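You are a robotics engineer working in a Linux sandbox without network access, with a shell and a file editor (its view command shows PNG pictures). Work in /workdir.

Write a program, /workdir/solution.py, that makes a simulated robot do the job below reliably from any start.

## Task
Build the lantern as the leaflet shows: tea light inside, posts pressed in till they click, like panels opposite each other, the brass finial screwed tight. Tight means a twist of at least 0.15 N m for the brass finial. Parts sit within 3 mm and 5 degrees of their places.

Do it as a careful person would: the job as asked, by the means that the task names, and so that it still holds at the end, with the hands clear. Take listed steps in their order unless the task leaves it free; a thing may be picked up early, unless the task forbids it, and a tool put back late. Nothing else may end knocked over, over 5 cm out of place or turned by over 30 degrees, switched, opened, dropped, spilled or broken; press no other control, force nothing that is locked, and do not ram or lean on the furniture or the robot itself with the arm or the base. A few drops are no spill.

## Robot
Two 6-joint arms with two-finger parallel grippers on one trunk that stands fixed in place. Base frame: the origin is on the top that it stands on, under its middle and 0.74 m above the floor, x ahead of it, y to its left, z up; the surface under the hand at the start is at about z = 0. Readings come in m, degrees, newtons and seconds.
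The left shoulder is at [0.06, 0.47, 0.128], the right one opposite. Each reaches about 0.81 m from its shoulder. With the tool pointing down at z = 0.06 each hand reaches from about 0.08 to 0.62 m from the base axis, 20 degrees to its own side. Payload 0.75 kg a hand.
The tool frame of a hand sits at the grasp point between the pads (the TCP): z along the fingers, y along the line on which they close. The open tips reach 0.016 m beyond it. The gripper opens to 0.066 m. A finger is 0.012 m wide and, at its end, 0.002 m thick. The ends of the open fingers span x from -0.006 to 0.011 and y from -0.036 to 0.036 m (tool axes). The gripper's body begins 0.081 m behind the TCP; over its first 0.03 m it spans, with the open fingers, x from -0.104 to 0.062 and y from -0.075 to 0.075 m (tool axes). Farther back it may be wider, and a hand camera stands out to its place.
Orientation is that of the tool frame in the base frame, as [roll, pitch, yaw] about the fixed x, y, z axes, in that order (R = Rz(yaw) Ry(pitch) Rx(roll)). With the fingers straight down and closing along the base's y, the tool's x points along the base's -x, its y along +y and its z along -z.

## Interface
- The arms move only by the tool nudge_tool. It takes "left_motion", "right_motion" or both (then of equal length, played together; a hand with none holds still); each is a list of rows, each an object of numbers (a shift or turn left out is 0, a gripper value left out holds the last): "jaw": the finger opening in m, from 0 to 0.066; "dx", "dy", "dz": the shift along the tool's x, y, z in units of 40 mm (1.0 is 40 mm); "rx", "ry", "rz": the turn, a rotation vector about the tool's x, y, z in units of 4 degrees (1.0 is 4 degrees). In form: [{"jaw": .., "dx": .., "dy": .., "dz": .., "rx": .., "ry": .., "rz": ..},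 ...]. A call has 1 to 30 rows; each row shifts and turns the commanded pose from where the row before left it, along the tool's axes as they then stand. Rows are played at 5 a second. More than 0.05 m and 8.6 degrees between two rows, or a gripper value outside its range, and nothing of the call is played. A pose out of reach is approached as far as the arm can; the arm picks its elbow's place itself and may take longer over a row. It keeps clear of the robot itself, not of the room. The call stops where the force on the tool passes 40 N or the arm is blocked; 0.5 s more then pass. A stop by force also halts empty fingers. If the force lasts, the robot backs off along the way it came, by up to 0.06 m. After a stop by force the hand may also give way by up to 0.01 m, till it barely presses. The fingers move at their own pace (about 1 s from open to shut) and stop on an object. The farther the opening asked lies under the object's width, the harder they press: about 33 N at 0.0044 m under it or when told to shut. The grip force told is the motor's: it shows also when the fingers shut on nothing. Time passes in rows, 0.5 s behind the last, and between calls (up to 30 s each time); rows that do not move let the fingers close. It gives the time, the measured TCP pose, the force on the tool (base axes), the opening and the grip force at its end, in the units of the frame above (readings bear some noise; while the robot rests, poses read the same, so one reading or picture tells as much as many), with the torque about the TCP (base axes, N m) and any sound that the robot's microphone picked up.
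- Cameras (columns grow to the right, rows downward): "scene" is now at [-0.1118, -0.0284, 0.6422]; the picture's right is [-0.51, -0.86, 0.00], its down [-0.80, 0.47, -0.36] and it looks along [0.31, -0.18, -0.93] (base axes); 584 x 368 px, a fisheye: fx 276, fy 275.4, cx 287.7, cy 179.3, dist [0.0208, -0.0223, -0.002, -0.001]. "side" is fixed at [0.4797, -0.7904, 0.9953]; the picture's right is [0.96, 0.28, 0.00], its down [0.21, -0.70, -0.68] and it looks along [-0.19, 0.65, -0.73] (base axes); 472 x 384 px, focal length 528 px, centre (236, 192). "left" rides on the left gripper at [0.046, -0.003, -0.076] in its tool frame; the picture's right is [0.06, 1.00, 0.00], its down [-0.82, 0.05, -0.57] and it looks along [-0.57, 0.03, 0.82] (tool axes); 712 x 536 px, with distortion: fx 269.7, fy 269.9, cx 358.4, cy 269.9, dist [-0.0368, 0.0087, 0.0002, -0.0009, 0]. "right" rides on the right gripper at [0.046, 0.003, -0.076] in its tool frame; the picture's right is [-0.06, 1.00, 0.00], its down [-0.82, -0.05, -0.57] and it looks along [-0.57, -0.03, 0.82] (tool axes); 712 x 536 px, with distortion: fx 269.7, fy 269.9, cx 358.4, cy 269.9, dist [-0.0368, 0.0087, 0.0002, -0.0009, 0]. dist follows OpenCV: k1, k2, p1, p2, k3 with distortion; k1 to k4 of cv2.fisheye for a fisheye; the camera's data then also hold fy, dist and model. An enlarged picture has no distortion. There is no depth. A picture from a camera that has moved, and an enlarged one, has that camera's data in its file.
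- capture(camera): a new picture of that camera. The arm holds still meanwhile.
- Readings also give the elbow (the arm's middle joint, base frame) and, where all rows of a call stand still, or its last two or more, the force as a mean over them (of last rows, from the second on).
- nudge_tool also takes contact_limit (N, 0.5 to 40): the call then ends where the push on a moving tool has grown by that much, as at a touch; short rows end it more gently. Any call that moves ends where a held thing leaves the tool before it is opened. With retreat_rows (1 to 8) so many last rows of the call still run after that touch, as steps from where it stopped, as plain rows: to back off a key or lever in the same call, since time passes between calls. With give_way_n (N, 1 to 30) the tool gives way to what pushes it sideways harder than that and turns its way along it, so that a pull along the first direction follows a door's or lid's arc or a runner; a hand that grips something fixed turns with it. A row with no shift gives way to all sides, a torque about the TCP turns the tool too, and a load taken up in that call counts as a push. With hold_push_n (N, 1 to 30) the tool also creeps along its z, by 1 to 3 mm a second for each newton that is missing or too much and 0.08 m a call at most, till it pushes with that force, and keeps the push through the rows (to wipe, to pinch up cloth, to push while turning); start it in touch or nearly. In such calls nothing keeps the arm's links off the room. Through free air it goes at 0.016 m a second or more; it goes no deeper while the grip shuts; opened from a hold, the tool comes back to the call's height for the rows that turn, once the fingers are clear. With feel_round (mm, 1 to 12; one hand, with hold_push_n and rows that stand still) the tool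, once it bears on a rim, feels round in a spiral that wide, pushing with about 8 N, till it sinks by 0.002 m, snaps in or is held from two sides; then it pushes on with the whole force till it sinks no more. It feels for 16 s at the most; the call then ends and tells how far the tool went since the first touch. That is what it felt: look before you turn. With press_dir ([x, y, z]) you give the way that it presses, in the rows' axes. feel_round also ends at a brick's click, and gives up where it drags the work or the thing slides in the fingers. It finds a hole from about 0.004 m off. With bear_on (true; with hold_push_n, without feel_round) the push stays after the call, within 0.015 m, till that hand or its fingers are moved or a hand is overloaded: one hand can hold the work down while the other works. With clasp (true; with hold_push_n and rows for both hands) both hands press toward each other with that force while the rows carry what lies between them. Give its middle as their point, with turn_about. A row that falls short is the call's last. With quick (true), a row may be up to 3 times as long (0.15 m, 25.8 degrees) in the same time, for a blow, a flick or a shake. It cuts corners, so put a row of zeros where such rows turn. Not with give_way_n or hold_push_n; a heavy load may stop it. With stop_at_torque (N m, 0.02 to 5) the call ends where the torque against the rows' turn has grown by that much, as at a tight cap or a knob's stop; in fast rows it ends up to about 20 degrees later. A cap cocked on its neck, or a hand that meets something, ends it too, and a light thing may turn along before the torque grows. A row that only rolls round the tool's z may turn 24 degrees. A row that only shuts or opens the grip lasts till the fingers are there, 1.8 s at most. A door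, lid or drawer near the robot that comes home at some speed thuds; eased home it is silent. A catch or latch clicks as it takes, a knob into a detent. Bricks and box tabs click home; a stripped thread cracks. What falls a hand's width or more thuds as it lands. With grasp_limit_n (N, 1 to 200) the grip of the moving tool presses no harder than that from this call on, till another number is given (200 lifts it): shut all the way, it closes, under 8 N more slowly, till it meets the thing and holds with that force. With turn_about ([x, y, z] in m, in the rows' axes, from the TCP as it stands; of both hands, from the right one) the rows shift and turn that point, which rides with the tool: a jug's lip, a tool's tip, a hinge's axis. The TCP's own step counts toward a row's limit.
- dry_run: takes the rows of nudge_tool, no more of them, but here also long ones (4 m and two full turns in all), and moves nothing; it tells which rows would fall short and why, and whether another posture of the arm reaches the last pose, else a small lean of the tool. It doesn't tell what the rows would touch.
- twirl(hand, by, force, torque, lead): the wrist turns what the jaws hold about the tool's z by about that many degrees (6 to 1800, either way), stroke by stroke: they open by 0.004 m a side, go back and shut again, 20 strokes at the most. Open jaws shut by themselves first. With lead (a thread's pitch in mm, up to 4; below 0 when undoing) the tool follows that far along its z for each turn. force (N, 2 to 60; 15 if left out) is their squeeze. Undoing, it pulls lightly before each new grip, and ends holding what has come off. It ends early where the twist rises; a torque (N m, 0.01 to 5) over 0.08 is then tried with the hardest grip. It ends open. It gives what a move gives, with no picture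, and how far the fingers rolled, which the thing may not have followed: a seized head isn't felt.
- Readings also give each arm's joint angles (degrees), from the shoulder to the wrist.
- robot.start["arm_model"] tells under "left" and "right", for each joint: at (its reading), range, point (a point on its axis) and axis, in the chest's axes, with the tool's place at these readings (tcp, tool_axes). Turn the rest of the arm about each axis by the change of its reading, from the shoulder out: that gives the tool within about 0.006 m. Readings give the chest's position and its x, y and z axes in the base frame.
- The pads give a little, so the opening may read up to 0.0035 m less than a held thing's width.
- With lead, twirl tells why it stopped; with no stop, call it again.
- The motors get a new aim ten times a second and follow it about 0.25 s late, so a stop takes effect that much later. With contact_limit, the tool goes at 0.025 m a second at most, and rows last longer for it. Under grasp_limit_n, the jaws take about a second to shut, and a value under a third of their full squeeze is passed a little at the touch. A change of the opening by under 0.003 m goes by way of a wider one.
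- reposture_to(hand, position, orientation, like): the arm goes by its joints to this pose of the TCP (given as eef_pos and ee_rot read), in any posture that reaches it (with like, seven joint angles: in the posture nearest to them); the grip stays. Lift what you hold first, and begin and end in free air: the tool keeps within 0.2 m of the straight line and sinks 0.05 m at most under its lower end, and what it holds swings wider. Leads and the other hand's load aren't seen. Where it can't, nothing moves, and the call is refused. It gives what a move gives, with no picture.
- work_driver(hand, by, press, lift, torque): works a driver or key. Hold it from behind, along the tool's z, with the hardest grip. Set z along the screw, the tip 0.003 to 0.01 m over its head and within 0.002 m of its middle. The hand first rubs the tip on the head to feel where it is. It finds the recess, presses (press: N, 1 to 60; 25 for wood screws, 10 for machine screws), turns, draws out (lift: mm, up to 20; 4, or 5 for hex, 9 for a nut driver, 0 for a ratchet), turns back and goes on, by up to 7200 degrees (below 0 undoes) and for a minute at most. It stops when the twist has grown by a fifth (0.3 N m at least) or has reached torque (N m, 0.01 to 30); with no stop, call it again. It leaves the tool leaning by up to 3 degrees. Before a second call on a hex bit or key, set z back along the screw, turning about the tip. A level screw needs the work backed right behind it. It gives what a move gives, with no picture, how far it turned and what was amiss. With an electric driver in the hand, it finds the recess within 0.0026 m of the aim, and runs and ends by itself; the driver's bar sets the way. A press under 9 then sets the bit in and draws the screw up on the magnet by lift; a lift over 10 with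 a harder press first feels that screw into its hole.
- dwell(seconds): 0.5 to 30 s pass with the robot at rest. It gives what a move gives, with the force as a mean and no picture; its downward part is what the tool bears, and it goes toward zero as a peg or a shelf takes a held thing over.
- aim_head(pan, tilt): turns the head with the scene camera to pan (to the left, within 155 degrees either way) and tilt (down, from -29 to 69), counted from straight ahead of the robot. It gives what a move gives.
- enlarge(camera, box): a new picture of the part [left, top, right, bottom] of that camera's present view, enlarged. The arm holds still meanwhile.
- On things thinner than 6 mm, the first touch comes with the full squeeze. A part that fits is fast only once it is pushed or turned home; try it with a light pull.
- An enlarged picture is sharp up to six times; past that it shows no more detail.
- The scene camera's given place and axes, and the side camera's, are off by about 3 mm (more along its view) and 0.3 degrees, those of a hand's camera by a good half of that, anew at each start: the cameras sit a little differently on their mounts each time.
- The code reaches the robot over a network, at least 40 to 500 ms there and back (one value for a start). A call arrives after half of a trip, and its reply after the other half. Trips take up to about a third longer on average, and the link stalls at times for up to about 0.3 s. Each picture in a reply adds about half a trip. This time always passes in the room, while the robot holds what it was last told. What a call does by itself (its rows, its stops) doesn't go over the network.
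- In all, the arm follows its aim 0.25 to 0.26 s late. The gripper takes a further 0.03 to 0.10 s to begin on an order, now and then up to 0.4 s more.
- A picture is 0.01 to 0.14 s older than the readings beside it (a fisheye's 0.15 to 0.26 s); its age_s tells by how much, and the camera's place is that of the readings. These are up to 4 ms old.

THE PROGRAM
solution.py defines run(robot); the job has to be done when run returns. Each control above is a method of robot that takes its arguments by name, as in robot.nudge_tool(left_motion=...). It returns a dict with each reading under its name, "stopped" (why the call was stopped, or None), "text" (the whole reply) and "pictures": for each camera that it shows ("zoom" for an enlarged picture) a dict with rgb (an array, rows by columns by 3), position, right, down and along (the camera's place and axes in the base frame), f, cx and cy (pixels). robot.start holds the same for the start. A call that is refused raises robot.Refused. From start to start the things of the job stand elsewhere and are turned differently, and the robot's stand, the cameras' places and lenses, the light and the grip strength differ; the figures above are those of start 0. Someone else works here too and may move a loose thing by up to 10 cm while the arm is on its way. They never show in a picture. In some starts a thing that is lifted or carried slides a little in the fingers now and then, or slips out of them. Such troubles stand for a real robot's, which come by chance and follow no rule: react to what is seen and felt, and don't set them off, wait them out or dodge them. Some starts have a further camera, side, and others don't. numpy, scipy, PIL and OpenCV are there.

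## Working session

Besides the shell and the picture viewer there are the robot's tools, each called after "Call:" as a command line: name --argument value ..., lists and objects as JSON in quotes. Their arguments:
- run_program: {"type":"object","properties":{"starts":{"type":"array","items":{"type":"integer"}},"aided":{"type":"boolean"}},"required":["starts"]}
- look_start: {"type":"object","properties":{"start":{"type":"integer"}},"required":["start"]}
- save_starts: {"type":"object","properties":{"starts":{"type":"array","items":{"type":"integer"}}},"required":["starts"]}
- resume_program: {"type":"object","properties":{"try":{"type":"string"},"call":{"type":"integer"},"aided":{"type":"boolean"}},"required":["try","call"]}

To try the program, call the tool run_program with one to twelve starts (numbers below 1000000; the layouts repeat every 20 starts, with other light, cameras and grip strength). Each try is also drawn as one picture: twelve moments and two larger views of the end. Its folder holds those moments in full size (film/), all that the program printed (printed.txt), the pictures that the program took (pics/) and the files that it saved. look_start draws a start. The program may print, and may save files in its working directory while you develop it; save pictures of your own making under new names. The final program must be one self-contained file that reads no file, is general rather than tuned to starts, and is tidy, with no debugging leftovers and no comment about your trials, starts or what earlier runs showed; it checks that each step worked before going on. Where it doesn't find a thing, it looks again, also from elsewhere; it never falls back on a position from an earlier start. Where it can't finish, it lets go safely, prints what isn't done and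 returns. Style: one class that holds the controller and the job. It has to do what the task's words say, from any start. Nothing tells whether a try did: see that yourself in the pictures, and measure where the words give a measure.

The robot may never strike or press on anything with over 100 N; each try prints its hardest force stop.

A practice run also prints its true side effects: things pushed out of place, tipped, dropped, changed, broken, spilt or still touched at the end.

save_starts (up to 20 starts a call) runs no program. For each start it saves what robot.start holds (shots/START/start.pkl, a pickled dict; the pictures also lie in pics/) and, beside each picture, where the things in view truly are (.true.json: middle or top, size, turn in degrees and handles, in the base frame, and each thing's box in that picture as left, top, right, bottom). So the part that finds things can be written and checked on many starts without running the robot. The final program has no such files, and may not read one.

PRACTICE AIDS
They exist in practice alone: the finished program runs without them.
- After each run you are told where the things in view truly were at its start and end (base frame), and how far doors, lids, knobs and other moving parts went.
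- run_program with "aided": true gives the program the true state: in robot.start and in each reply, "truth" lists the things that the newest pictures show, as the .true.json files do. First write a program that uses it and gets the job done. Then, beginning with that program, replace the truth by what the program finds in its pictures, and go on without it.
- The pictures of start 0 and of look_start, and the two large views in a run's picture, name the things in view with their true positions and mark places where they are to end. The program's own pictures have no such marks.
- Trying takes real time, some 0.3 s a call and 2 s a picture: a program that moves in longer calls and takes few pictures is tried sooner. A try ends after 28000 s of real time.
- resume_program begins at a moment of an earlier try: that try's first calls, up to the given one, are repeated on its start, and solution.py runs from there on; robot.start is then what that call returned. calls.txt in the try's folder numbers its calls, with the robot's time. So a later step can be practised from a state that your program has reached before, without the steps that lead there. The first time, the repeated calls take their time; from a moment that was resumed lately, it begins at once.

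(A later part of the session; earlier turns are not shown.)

```bash
cd /workdir; wc src/*.py dev/*.py | tail -50; cat src/a_geom.py src/c_arm.py
```

```text
    11     36    655 dev/k10.py
    17     47   1206 dev/k11.py
    25     71   1378 dev/k12.py
     7     19    458 dev/k13.py
    13     55    980 dev/k14.py
     6     43    595 dev/k15.py
     8     23    528 dev/k16.py
     6     43    526 dev/k17.py
     5     37    492 dev/k18.py
    28    115   1738 dev/k19.py
    52    166   3168 dev/k2.py
    25     92   1733 dev/k20.py
    10     32    383 dev/k3.py
    24     79   1551 dev/k4.py
    14     41    833 dev/k5.py
    10     44    606 dev/k6.py
    19     97   1318 dev/k7.py
    18     78   1000 dev/k8.py
    27     98   1576 dev/k9.py
    17     41    935 dev/kin.py
    20     73    984 dev/lay.py
     9     42    920 dev/lg.py
    91    205   5209 dev/loc.py
    17     56    779 dev/m1.py
    29     93   1700 dev/m2.py
    30     91   1951 dev/m3.py
    11     30   1350 dev/m4.py
    21     80   1539 dev/m5.py
    14     61   1119 dev/m6.py
    13     58   1062 dev/m7.py
    33     93   1628 dev/main.py
    59    191   3882 dev/meas.py
    57    261   4278 dev/mock.py
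    15     46    994 dev/ov.py
    34    135   1966 dev/p1.py
    23     96   1424 dev/pr.py
    14     46   1134 dev/pre.py
     5     11    253 dev/r1.py
    14     36    712 dev/t1.py
    15     52   1378 dev/t2.py
    15     50   1061 dev/t3.py
    11     41    755 dev/t4.py
    20     72   1543 dev/taps.py
    14     70    973 dev/truth.py
    10     48    643 dev/tw.py
    10     45    722 dev/tw2.py
    32    147   2046 dev/xi.py
    40    138   2230 dev/xlib.py
    15     53    898 dev/xs.py
  3671  18073 215175 total
"""Builds the art deco lantern of the leaflet with two arms.

All places are kept in the board's frame: its origin lies on the table under the middle of the
lantern, its axes run along the grid that is printed on the mat.  That grid tells where each camera
truly is, and so also how the arms' readings err.  Parts are found by fitting the edges of their
known shapes to the pictures.  Lengths are in metres and angles in degrees, unless said otherwise.
"""
from collections import Counter
from types import SimpleNamespace

import cv2
import numpy as np
from scipy.spatial.transform import Rotation

MM = 0.001
DEG = np.pi / 180
UP = np.array([0.0, 0.0, 1.0])
HANDS = ("left", "right")
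CORNERS = ((1, -1), (-1, -1), (1, 1), (-1, 1))


# ---------------------------------------------------------------------------- poses

def pose(at=(0, 0, 0), turn=(0, 0, 0)):
    """The pose with this origin, turned by this rotation vector."""
    result = np.eye(4)
    result[:3, :3] = cv2.Rodrigues(np.array(turn, float) * DEG)[0]
    result[:3, 3] = at
    return result


def inverse(frame):
    result = np.eye(4)
    result[:3, :3] = frame[:3, :3].T
    result[:3, 3] = -frame[:3, 3] @ frame[:3, :3]
    return result


def carry(frame, points):
    """Points given in a frame, in the axes in which the frame is given."""
    return np.asarray(points) @ frame[:3, :3].T + frame[:3, 3]


def gap(start, end):
    """Shift and turn (radians) from one pose to another, along the outer axes."""
    turn = Rotation.from_matrix(end[:3, :3] @ start[:3, :3].T).as_rotvec()
    return np.r_[end[:3, 3] - start[:3, 3], turn]


def moved(frame, step):
    """The pose after a step as gap() gives it."""
    result = pose(turn=np.asarray(step[3:]) / DEG) @ frame
    result[:3, 3] = frame[:3, 3] + step[:3]
    return result


def raised(frame, height):
    return pose(UP * height) @ frame


def turned(frame, turns):
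    """The frame turned about its own z in so many even steps."""
    return [frame @ pose(turn=(0, 0, yaw)) for yaw in np.arange(turns) * 360 / turns]


def yaw_of(frame):
    return np.arctan2(frame[1, 0] - frame[0, 1], frame[0, 0] + frame[1, 1]) / DEG


def lean_of(frame):
    return np.arccos(np.clip(frame[2, 2], -1, 1)) / DEG


def unit(vectors):
    return vectors / (np.linalg.norm(vectors, axis=-1, keepdims=True) + 1e-12)


# ---------------------------------------------------------------------------- shapes, drawn in mm

def ring(z, width, sides=4, at=(0, 0), depth=None):
    angles = (np.arange(sides) + 0.5) * 2 * np.pi / sides
    radius = 0.5 / np.cos(np.pi / sides)
    return np.c_[at[0] + width * radius * np.cos(angles),
                 at[1] + (depth or width) * radius * np.sin(angles), np.full(sides, z)] * MM


def loft(low, high):
    """The convex solid between two rings.  Its edges hold both ends and both faces' normals."""
    def ahead(points):
        return np.roll(points, -1, 0)
    sides = unit(np.cross(ahead(low) - low, high - low))
    top = np.tile(unit(np.cross(high[1] - high[0], high[2] - high[1])), (len(low), 1))
    normals = np.r_[sides, top[:1], -top[:1]]
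    corners = np.r_[low, high]
    edges = np.r_[np.stack([low, ahead(low), sides, -top], 1), np.stack([high, ahead(high), sides, top], 1),
                  np.stack([low, high, sides, np.roll(sides, 1, 0)], 1)]
    return SimpleNamespace(corners=corners, edges=edges,
                           planes=np.c_[normals, -(corners @ normals.T).max(0)])


def prism(low, high, width, sides=4, at=(0, 0), top=None):
    return loft(ring(low, width, sides, at), ring(high, top or width, sides, at))


def lathe(sides, *profile):
    """Solids stacked along a profile of heights and widths; where two meet flush, they share one edge."""
    solids = [prism(low, high, width, sides, top=top) for (low, width), (high, top) in zip(profile, profile[1:]) if high > low]
    for below, above in list(zip(solids, solids[1:]))[::-1]:
        if np.allclose(below.corners[sides:], above.corners[:sides]):
            below.edges[sides:2 * sides, 3] = above.edges[:sides, 2]
            above.edges = above.edges[sides:]
    return solids


def block(xs, ys, zs):
    return loft(*[ring(z, xs[1] - xs[0], 4, (np.mean(xs), np.mean(ys)), ys[1] - ys[0]) for z in zs])


def marks(points, normal=UP, closed=True):
    """Lines that show on a face, such as the rim of a hole."""
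    normals = np.tile(normal, (len(points), 1))
    return np.stack([points, np.roll(points, -1, 0), normals, normals], 1)[:None if closed else -1]


def along_edges(edges, spacing):
    """Evenly spread points on edges, and the edge of each."""
    counts = np.maximum(np.linalg.norm(edges[:, 1] - edges[:, 0], axis=1) / spacing, 1).astype(int)
    shares = np.concatenate([(np.arange(count) + 0.5) / count for count in counts])
    edges = np.repeat(edges, counts, 0)
    return edges[:, 0] + shares[:, None] * (edges[:, 1] - edges[:, 0]), edges


def shape(solids, lines=(), spacing=2, colour=None, lies=(), **facts):
    """A thing made of convex solids: points on its edges and in its body for the cameras, and a skin for clearances."""
    outline = np.concatenate([solid.edges for solid in solids])
    points, edges = along_edges(np.concatenate([outline, *lines]), spacing * MM)
    corners = np.concatenate([solid.corners for solid in solids])
    skin = np.r_[corners, along_edges(outline, 0.011)[0]]
    skin = skin[np.unique(np.round(skin / 0.004), axis=0, return_index=True)[1]]
    main = solids[0].corners
    body = np.random.default_rng(0).dirichlet(np.full(len(main), 2 / len(main)), 30) @ main
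    return SimpleNamespace(solids=solids, points=points, tangents=unit(edges[:, 1] - edges[:, 0]), faces=edges[:, 2:],
                           corners=corners, skin=skin, body=np.r_[body, 2 * main.mean(0) - body], middle=main.mean(0),
                           colour=colour, lies=lies, **facts)


def joined(form, other, seat):
    """A shape with another one fixed to it."""
    added = dict(points=carry(seat, other.points), corners=carry(seat, other.corners), skin=carry(seat, other.skin),
                 tangents=other.tangents @ seat[:3, :3].T, faces=other.faces @ seat[:3, :3].T)
    return SimpleNamespace(**{**vars(form), "solids": form.solids + placed(other.solids, seat),
                              **{key: np.concatenate([getattr(form, key), more]) for key, more in added.items()}})


def placed(solids, frame):
    back = inverse(frame)
    return [SimpleNamespace(corners=carry(frame, solid.corners), planes=solid.planes @ back) for solid in solids]


def distances(points, solids):
    """How far each point lies outside each solid (below zero inside it)."""
    planes = np.concatenate([solid.planes for solid in solids])
    starts = np.cumsum([0] + [len(solid.planes) for solid in solids[:-1]])
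    return np.maximum.reduceat(points @ planes[:, :3].T + planes[:, 3], starts, 1)


def in_sight(points, eye, solids):
    """Which points no solid hides from the eye."""
    result, ways = np.ones(len(points), bool), unit(points - eye)
    for solid in solids:
        middle = solid.corners.mean(0)
        size, far = np.linalg.norm(solid.corners - middle, axis=1).max(), np.linalg.norm(middle - eye)
        chosen = np.flatnonzero(result & (far <= size or ways @ (middle - eye) > np.sqrt(far ** 2 - size ** 2)))
        if len(chosen):
            here = solid.planes[:, :3] @ points[chosen].T + solid.planes[:, 3:] + 0.15 * MM
            slope = solid.planes[:, :3] @ eye[:, None] + solid.planes[:, 3:] - here
            cross = -here / np.where(abs(slope) < 1e-9, 1e-9, slope)
            result[chosen] = (cross * (slope < 0)).max(0).clip(0) >= np.where(slope < 0, 1, cross).min(0).clip(None, 1)
    return result


def groove_lines():
    lines = []
    for yaw in (0, 90, 180, 270):
        side = pose(turn=(0, 0, yaw))
        lines += [marks(carry(side, np.array([[8, y, 10], [8, y, 116]]) * MM), side[:3, 0], False) for y in (-2, 2)]
    return lines


def finger(opening, side):
    """The two solids of one finger in the tool's frame."""
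    inner = opening / MM / 2
    rings = [ring(z, width, 4, (x, side * (inner + near + thick / 2)), thick) for z, width, x, near, thick in
             ((-80, 60, 0, 6, 24), (-35, 41, 0, 3, 22), (16, 12, 2, 0, 3))]
    return [loft(rings[0], rings[1]), loft(rings[1], rings[2])]


# ---------------------------------------------------------------------------- the kit and the robot

MAT = 9 * MM
PITCH = np.array([0.00998, 0.01])
GRID_START = np.array([0.0001, 0.005])
SOCKET = 48
SOCKETS = [(x * SOCKET, y * SOCKET) for x, y in CORNERS]

LOW_TILTS = (15, 30, 0, 42, -15, -30, 7, 22, 36, -7, -22)

# width: between the fingers; turns: how many ways round it looks the same; grips: the fingers' tilt and the height of
# their tips on it (mm), best first; lift: how far it is raised from where it stands; rims: how high above its seat it
# may catch on something on the way down; probes: how far it is taken past each to feel whether it is caught; stray: by
# how much (mm) the search for its way in widens along each axis; foot: how far a corner of its foot and of its socket lie from the middle along
# each axis, and how far from that corner the leaning foot rests on the rim (mm); leans: to be tried, about each axis
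PANEL = shape([block((-43.5, 43.5), (-1.5, 1.5), (0, 104))], spacing=3, width=0.003, turns=2,
              grips=[(10, 58), (20, 70), (0, 48), (30, 78), (-10, 58), (40, 84), (-20, 70), (50, 86), (-30, 78), (-42, 84)],
              lift=0.032, rims=[0.114, 0.106], probes=[0.004, 0.009], stray=(0.7, 0.25))
SHAPES = {
    "base": shape([prism(0, 11.7, 135.6), prism(11.7, 22.2, 124)],
                  [marks(ring(22.2, 40.2, 24))] + [marks(ring(22.2, 16.8, 4, at)) for at in SOCKETS], 3, "black", turns=4),
    "tea light": shape([prism(0, 23.8, 37.7, 24), prism(23.8, 40, 9, 8, top=3)], [marks(ring(23.8, 30, 24))], 2, "white",
                       width=0.038, turns=24, lies=(90, 140), grips=[(tilt, 15) for tilt in LOW_TILTS], lift=0.02, rims=[0.010],
                       foot=(13.3, 14.2, 36), leans=(5, 3.5)),
    "post": shape([prism(0, 116, 16), prism(116, 121, 6.2, 12), prism(121, 124, 6.2, 12, top=2.5)], groove_lines(), 3, "black",
                  width=0.016, turns=4, lies=(90,), grips=[(tilt, height) for height in (48, 66) for tilt in (30, 20, 40, 8, -15, -30)],
                  lift=0.032, rims=[0.010], foot=(8, 8.4, 13.8), leans=(8, 5.5, 3)),
    "tree panel": PANEL,
    "sunburst panel": PANEL,
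    "roof": shape([prism(0, 8.1, 124), prism(8.1, 22, 55.6), prism(22, 45, 7.7), prism(45, 57, 5.8, 12)],
                  [marks(ring(8.1, 7.5, 12, at)) for at in SOCKETS], 3, "black",
                  width=0.056, turns=4, grips=[(tilt, 11) for tilt in LOW_TILTS], lift=0.02, rims=[0.008],
                  probes=[0.007], stray=(0.4, 0.4)),
    "copper step": shape([prism(0, 12, 41.7)], [marks(ring(12, 9))], 2, "copper", width=0.042, turns=4,
                         grips=[(tilt, 3) for tilt in LOW_TILTS], lift=0.02, rims=[0.035, 0.023]),
    "black step": shape([prism(0, 12, 27.8)], [marks(ring(12, 9))], 1.5, "black", width=0.028, turns=4,
                        grips=[(tilt, 3) for tilt in LOW_TILTS], lift=0.02, rims=[0.023, 0.011]),
    "finial": shape(lathe(12, (0, 23), (14, 23), (16, 14.8), (20.5, 14.8), (22, 8.5), (27, 8.5), (36, 1.2)), (), 1.5, "brass",
                    width=0.023, turns=24, lies=(116, 90),
                    grips=[(tilt, 3) for tilt in sorted(LOW_TILTS, key=abs)], lift=0.02, rims=[0.011],
                    probes=[0.004], stray=(0.25, 0.25)),
}

# The leaflet's steps, each with the seat of its part in the frame of the base
STEPS = [(kind, pose(np.array(at) * MM, (0, 0, yaw))) for kind, at, yaw in (
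    ("tea light", (0, 0, 12), 0), *[("post", (x, y, 12), 0) for x, y in SOCKETS],
    ("tree panel", (0, SOCKET, 22), 0), ("tree panel", (0, -SOCKET, 22), 0),
    ("sunburst panel", (SOCKET, 0, 22), 90), ("sunburst panel", (-SOCKET, 0, 22), 90),
    ("roof", (0, 0, 128), 0), ("copper step", (0, 0, 150), 0), ("black step", (0, 0, 162), 0), ("finial", (0, 0, 174), 0))]

BOARD = block((-100, 200), (-295, 295), (0, 9))
BOARD_SIDES = block((-100, 200), (-295, 295), (-900, 900))
HOLDER = block((-72, 27), (149, 246), (9, 29))
RACK = block((-72, 114), (-259, -151), (9, 29))
TABLE = block((-900, 900), (-900, 900), (-50, 0))
LEAFLET = loft(ring(0, 215, 4, (318, 8), 450), ring(270, 110, 4, (370, 8), 450))
TRAYS = [block((3, 265), sorted((side * 317, side * 520)), (0, 55)) for side in (1, -1)]
SHIRTS = [loft(ring(55, 220, 4, (135, y), 170), ring(125, 110, 4, (135, y), 80)) for y in (420, -420)]
WALLS = [block((-900, 900), (655, 700), (0, 900)), block((450, 500), (-900, 900), (0, 900))]
SURROUNDINGS = [LEAFLET] + TRAYS + SHIRTS + WALLS

PAD = np.array([0.001, 0.0, 0.009])
LENS = block((40, 61), (-9, 9), (-90, -70))
PALM = [block((-32, 31), (-76, 76), (-104, -80)), block((-33, 28), (-26, 26), (-215, -104)),
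        block((-104, -33), (-28, 28), (-136, -92))]
FINGER_SKIN = np.minimum(shape(finger(0, 1)).skin, [1, 1, 0.014])
PALM_SKIN = shape(PALM + [LENS]).skin
MAST = [prism(0, 52, 98, 12), prism(52, 80, 84, 8), prism(80, 135, 64, 8), loft(ring(135, 64, 8), ring(420, 64, 8, (-105, 0)))]
PEDESTAL = [prism(0, 170, 204, 8), block((-230, 0), (-75, 75), (0, 90))]

LYING = 45

POST_HOLES = [pose((x * MM, y * MM, MAT)) for x in (5, -50) for y in (225, 170)]
< truncated lines 322-438 >
...sizes=errors.ravel(), errors=np.zeros((8, 6)), sightings=[], held=None)

    def read_pose(self, hand):
        turn = Rotation.from_euler("xyz", self.readings[hand + "_ee_rot"], degrees=True).as_rotvec(degrees=True)
        return pose(self.readings[hand + "_eef_pos"], turn)

    def links(self, hand, joints):
        """The frames of the arm's foot, its six joints and the tool, as the motors reckon them."""
        upper, fore, tool = self.arms[hand].lengths
        frames = [pose(self.arms[hand].shoulder)]
        for angle, axis, length in zip(joints, JOINT_AXES, (0, 0, upper, fore, 0, 0)):
            frames.append(frames[-1] @ pose(UP * length, axis * angle / DEG))
        return frames + [frames[-1] @ pose(UP * tool)]

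    def joints(self, hand, read):
        upper, fore, tool = self.arms[hand].lengths
        x, y, z = read[:3, 3] - tool * read[:3, 2] - self.arms[hand].shoulder
        waist = np.arctan2(y, x)
        elbow = np.arccos(np.clip((x * x + y * y + z * z - upper ** 2 - fore ** 2) / (2 * upper * fore), -1, 1))
        shoulder = np.arctan2(np.hypot(x, y), z) - np.arctan2(fore * np.sin(elbow), upper + fore * np.cos(elbow))
        wrist = (pose(turn=(0, -(shoulder + elbow) / DEG, 0)) @ pose(turn=(0, 0, -waist / DEG)) @ read)[:3, :3]
        return np.array([waist, shoulder, elbow, np.arctan2(wrist[1, 2], wrist[0, 2]),
                         np.arccos(np.clip(wrist[2, 2], -1, 1)), np.arctan2(wrist[2, 1], -wrist[2, 0])])

    def warp(self, hand, frames):
        """What turns a read pose into the true one in the board's frame, at this posture."""
        result = self.stand
        for frame, error in zip(frames, self.arms[hand].errors):
            result = result @ frame @ moved(np.eye(4), error) @ inverse(frame)
        return result

    def tool_at(self, hand, joints):
        frames = self.links(hand, joints)
        return self.warp(hand, frames[:7]) @ frames[7]

    def posture(self, hand):
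        return self.joints(hand, self.read_pose(hand))

    def tool(self, hand):
        return self.tool_at(hand, self.posture(hand))

    def posture_for(self, hand, tool, rounds=3):
        """The joint readings at which the tool truly has this pose."""
        joints = self.joints(hand, inverse(self.stand) @ tool)
        for _ in range(rounds):
            joints = self.joints(hand, inverse(self.warp(hand, self.links(hand, joints)[:7])) @ tool)
        return joints

    def lens_frames(self, hand, read_lens):
        return self.links(hand, self.joints(hand, read_lens @ inverse(self.arms[hand].mount)))[:7] + [read_lens]

    def calibrate(self, hand, read_lens, true_lens, covariance):
        """Adds a sighting of the grid and finds the small errors of the links that explain all sightings best."""
        arm = self.arms[hand]
        noise = np.linalg.inv(np.linalg.cholesky(covariance + np.diag([0.35 * MM] * 3 + [0.07 * DEG] * 3) ** 2))
        frames = self.lens_frames(hand, read_lens)
        slopes = np.hstack([doubt([1 / MM] * 3, [1 / DEG] * 3, self.stand @ frame,
                                  self.stand[:3, :3] @ (frame - read_lens)[:3, 3]) for frame in frames])
        arm.sightings.append((frames, true_lens, noise, noise @ slopes * arm.error_sizes))
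        slopes = np.vstack([sighting[3] for sighting in arm.sightings])
        for _ in range(2):
            misses = np.concatenate([noise @ gap(self.warp(hand, frames) @ frames[7], seen)
                                     for frames, seen, noise, _ in arm.sightings])
            step = np.linalg.solve(slopes.T @ slopes + np.eye(48), slopes.T @ misses - arm.errors.ravel() / arm.error_sizes)
            arm.errors = arm.errors + (step * arm.error_sizes).reshape(8, 6)

    # ------------------------------------------------------------------------ moving

    def nudge(self, hand, rows, **options):
        """Plays rows and tells what cut them short, if anything did; the next rows then begin where the arm is."""
        arm, reply = self.arms[hand], self.ask("nudge_tool", **{hand + "_motion": rows}, **options)
        if reply["stopped"]:
            arm.aim, arm.planned = self.read_pose(hand), self.posture(hand)
        elif "out of reach" in reply["text"]:
            arm.planned = self.posture(hand)
            arm.aim = self.links(hand, arm.planned + arm.sag + FRICTION * arm.way)[7]
            return "out of reach"
        return reply["stopped"]

    def rows(self, hand, aims):
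        rows, arm = [], self.arms[hand]
        for aim in aims:
            step = gap(arm.aim, aim)
            count = int(max(np.linalg.norm(step[:3]) / 0.045, np.linalg.norm(step[3:]) / (8 * DEG))) + 1
            for _ in range(count):
                local = (step.reshape(2, 3) / count) @ arm.aim[:3, :3] / [[0.04], [4 * DEG]]
                rows.append(dict(zip(("dx", "dy", "dz", "rx", "ry", "rz"), local.ravel().tolist())))
                arm.aim = moved(arm.aim, step / count)
        return rows

    def play(self, hand, aims, jaw=None):
        rows = self.rows(hand, aims)
        if jaw is not None:
            rows[0]["jaw"] = float(jaw)
        for first in range(0, len(rows), 30):
            stopped = self.nudge(hand, rows[first:first + 30])
            if stopped:
                raise Mishap(f"the {hand} arm was stopped: {stopped}")

    def follow(self, hand, path, jaw=None, gain=0.7, push=0):
        """Moves through postures, aiming beyond each by what friction, weight and a push hold the joints back.

        The gain tells how much of the miss at the end is put down to weight; it is nought where things may touch.
        """
        arm, aims = self.arms[hand], []
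        starts = [self.posture(hand) if arm.planned is None else arm.planned, *path]
        for before, joints, extra in zip(starts, path, np.broadcast_to(push, (len(path), 6))):
            arm.way = np.clip(arm.way + (joints - before) / (0.06 * DEG), -1, 1)
            aims.append(self.links(hand, np.clip(joints + arm.sag + FRICTION * arm.way + extra, *JOINT_RANGE))[7])
        arm.planned = path[-1]
        self.play(hand, aims, jaw)
        arm.sag = np.clip(arm.sag + gain * np.clip(path[-1] - self.posture(hand), -DEG, DEG), -2.5 * DEG, 2.5 * DEG)

    def line(self, hand, start, goal, pace):
        """Postures along a straight line of the tool, so far apart, ending gently."""
        step = gap(start, goal)
        count = int(max(np.linalg.norm(step[:3]), 0.2 * np.linalg.norm(step[3:])) / pace) + 1
        shares = [*np.arange(1, count) / count, *([1 - 0.3 / count] if count > 1 else []), 1]
        return [self.posture_for(hand, moved(start, step * share)) for share in shares]

    def glide(self, hand, goal, pace=0.012, **options):
        self.follow(hand, self.line(hand, self.tool(hand), goal, pace), **options)

    def approach(self, hand, goal, back, point=PAD, short=0.0, slack=1.2 * MM, tries=4):
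        """Comes to a pose, or a share short of it, from some way back and with every joint sliding.

        That can be repeated closely, so it is done again until a point of the tool arrives where it should.
        """
        end = self.posture_for(hand, goal)
        run = end - self.posture_for(hand, pose(back) @ goal)
        run = np.copysign(np.maximum(abs(run), 0.25 * DEG), run)
        path = [end - run * (short + share * (1 - short)) for share in (1, 1, 0.65, 0.35, 0.15, 0)]
        for _ in range(tries):
            self.follow(hand, path, gain=0.55)
            miss = carry(self.tool(hand), point) - carry(self.tool_at(hand, path[-1]), point)
            self.note('near', np.round(miss * 1000, 1), gmm(self.tool_at(hand, path[-1]), self.tool(hand))[3:])
            if np.linalg.norm(miss * [1, 1, 0.7]) < slack:
                return True
        return False

    def bear_down(self, hand, forces=(0,), drive=0, point=PAD):
        """Aims where the arm is, but for these forces in turn, straight down at a point of the tool.

        Only the shoulder is helped over its friction (drive: 1 down, -1 up), so that nothing pushes sideways.
        """
        arm, joints = self.arms[hand], self.posture(hand)
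        frames = self.links(hand, joints)
        levers = [np.cross(frame[:3, :3] @ axis, carry(frames[7], point) - frame[:3, 3])[2]
                  for frame, axis in zip(frames[1:], JOINT_AXES)]
        arm.planned, arm.way = joints, np.eye(6)[1] * drive
        self.follow(hand, [joints] * len(forces), gain=0, push=-np.outer(forces, levers) / STIFFNESS)

    def roll(self, hand, angle, pace, **options):
        """Turns the last joint alone, by so much a row, and tells whether something stopped it."""
        arm, count = self.arms[hand], int(np.ceil(abs(angle) / pace))
        arm.aim, arm.planned = arm.aim @ pose(turn=(0, 0, angle)), arm.planned + np.eye(6)[5] * angle * DEG
        return bool(self.nudge(hand, [{"rz": angle / count / 4}] * count, **options))

    def set_jaw(self, hand, opening):
        self.nudge(hand, [{"jaw": float(opening)}])

    # ------------------------------------------------------------------------ keeping clear

    def fixtures(self):
        pedestals = [solid for arm in self.arms.values() for solid in placed(PEDESTAL, self.stand @ pose(arm.shoulder * [1, 1, 0]))]
        return placed([TABLE, BOARD, HOLDER, RACK] + SURROUNDINGS, np.eye(4)) + placed(MAST, self.stand) + pedestals

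    def part_solids(self, without=()):
        return [solid for name, part in self.parts.items() if name not in without and part.pose is not None
                for solid in placed(part.shape.solids, part.pose)]

    def arm_solids(self, hand, lens=True):
        opening, joints = self.readings[hand + "_width"], self.posture(hand)
        frames = self.links(hand, joints)
        gripper = finger(opening, 1) + finger(opening, -1) + PALM + [LENS] * lens
        return (placed(gripper, self.tool_at(hand, joints))
                + placed([prism(-35, 335, 84)], self.stand @ frames[2]) + placed([prism(-35, 335, 84)], self.stand @ frames[3]))

    def obstacles(self, hand, without=()):
        other = HANDS[hand == "left"]
        return self.fixtures() + self.part_solids((*without, self.arms[hand].held)) + self.arm_solids(other)

    def hand_skin(self, opening, load=None):
        """Points on the gripper, and on what it holds, with the room that each needs."""
        blade = FINGER_SKIN + [0, opening / 2, 0]
        points = np.r_[blade, blade * [1, -1, 1], PALM_SKIN]
        room = np.interp(points[:, 2], (-0.08, 0.0), (0.005, 0.002))
        if load is not None:
            points, room = np.r_[points, load], np.r_[room, np.zeros(len(load))]
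        return points, room

    def clearance(self, hand, joints, tool, skin, solids):
        """How far the elbow, the forearm and the gripper stay from the solids."""
        frames = self.links(hand, joints)
        arm = carry(self.stand, np.r_[carry(frames[2], [ELBOW]), np.linspace(frames[3][:3, 3], frames[5][:3, 3], 9)])
        points, room = np.r_[arm, carry(tool, skin[0])], np.r_[np.full(10, 0.045), skin[1]]
        near = [solid for solid, far in zip(solids, distances(points[::16], solids).min(0)) if far < 0.11]
        return min((distances(points, near).min(1) - room).min(), 0.05) if near else 0.05

    def load_skin(self, hand):
        part = self.parts.get(self.arms[hand].held)
        return carry(part.hold, part.shape.skin) if part else None

    def route(self, hand, goal, jaw, care):
        """Postures that lead to a pose by the joints, rising on the way as far as they must to keep clear.

        The room that is wanted grows with the distance from both ends, and with the care (0 to 1).
        """
        start, end = self.posture(hand), self.posture_for(hand, goal)
        skin = self.hand_skin(max(jaw, self.readings[hand + "_width"]), self.load_skin(hand))
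        solids = self.obstacles(hand)

        def room(joints):
            tool = self.tool_at(hand, joints)
            return self.clearance(hand, joints, tool, skin, solids), tool[:3, 3]

        def between(first, second, pace):
            count = int(np.linalg.norm((second - first) * LEVERS) / pace) + 1
            return list(np.linspace(first, second, count + 1)[1:])

        def free(first, second):
            path = between(first, second, 0.02)
            for joints in path[1::3] + path[0::3] + path[2::3]:
                clear, at = room(joints)
                if clear < min(0.005 + 0.015 * care, *[0.8 * near - 2 * MM + 0.1 * care * np.linalg.norm(at - there)
                                                       for near, there in ends]):
                    return False
            return True

        def lifts(joints):
            read = self.links(hand, joints)[7]
            inward = unit((self.arms[hand].shoulder - read[:3, 3]) * [1, 1, 0])
            lifted = [self.joints(hand, pose((UP + back * inward) * height) @ read)
                      for height in (0.02, 0.045, 0.075, 0.11, 0.16, 0.22) for back in (0, 0.6)]
            lifted += [joints + np.array([0, -1, 0, 0, 1, 0]) * angle * DEG for angle in (6, 12, 20, 30)]
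            lifted += [self.joints(hand, read @ pose((side, 0, -0.15 * abs(side)))) for side in (0.06, -0.06)]
            return [joints] + [each for each in lifted if reachable(each) and free(joints, each)]

        ends = [room(start), room(end)]
        vias = (start, end)
        if not free(*vias):
            ups, downs = lifts(start), lifts(end)
            pairs = sorted([(up, down) for up in ups for down in downs],
                           key=lambda pair: np.linalg.norm((np.array(pair) - [start, end]) * LEVERS, axis=1).sum())
            vias = next((pair for pair in pairs if free(*pair)), None)
            if vias is None:
                return None
        path = [start] + between(start, vias[0], 0.02) + between(*vias, 0.04) + between(vias[1], end, 0.02)
        while len(path) > 1 and np.allclose(path[-1], end):
            path.pop()
        return path[1:] + [end + 0.3 * (path[-1] - end), end]

    def travel(self, hand, goal, jaw=None, direct=False):
        for care in (1, 0.4, 0.1):
            path = self.route(hand, goal, jaw or 0, care)
            if path:
                return self.follow(hand, path, jaw)
        if direct:
            raise Mishap(f"the {hand} arm finds no clear way")
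        self.travel(hand, raised(self.parking(hand), 0.06), direct=True)
        return self.travel(hand, goal, jaw, True)

    def parking(self, hand):
        side = 1 if hand == "left" else -1
        return self.stand @ grasp(-10 * side, 0, self.arms[hand].shoulder + [0.22, -0.02 * side, 0.14])

    def parked(self, hand):
        return np.linalg.norm(gap(self.tool(hand), self.parking(hand))[:3]) < 0.03

    def park(self, hand):
        if not self.parked(hand):
            self.travel(hand, self.parking(hand))

    def make_room(self, hand=None):
        for other in HANDS:
            if other != hand:
                self.park(other)
```

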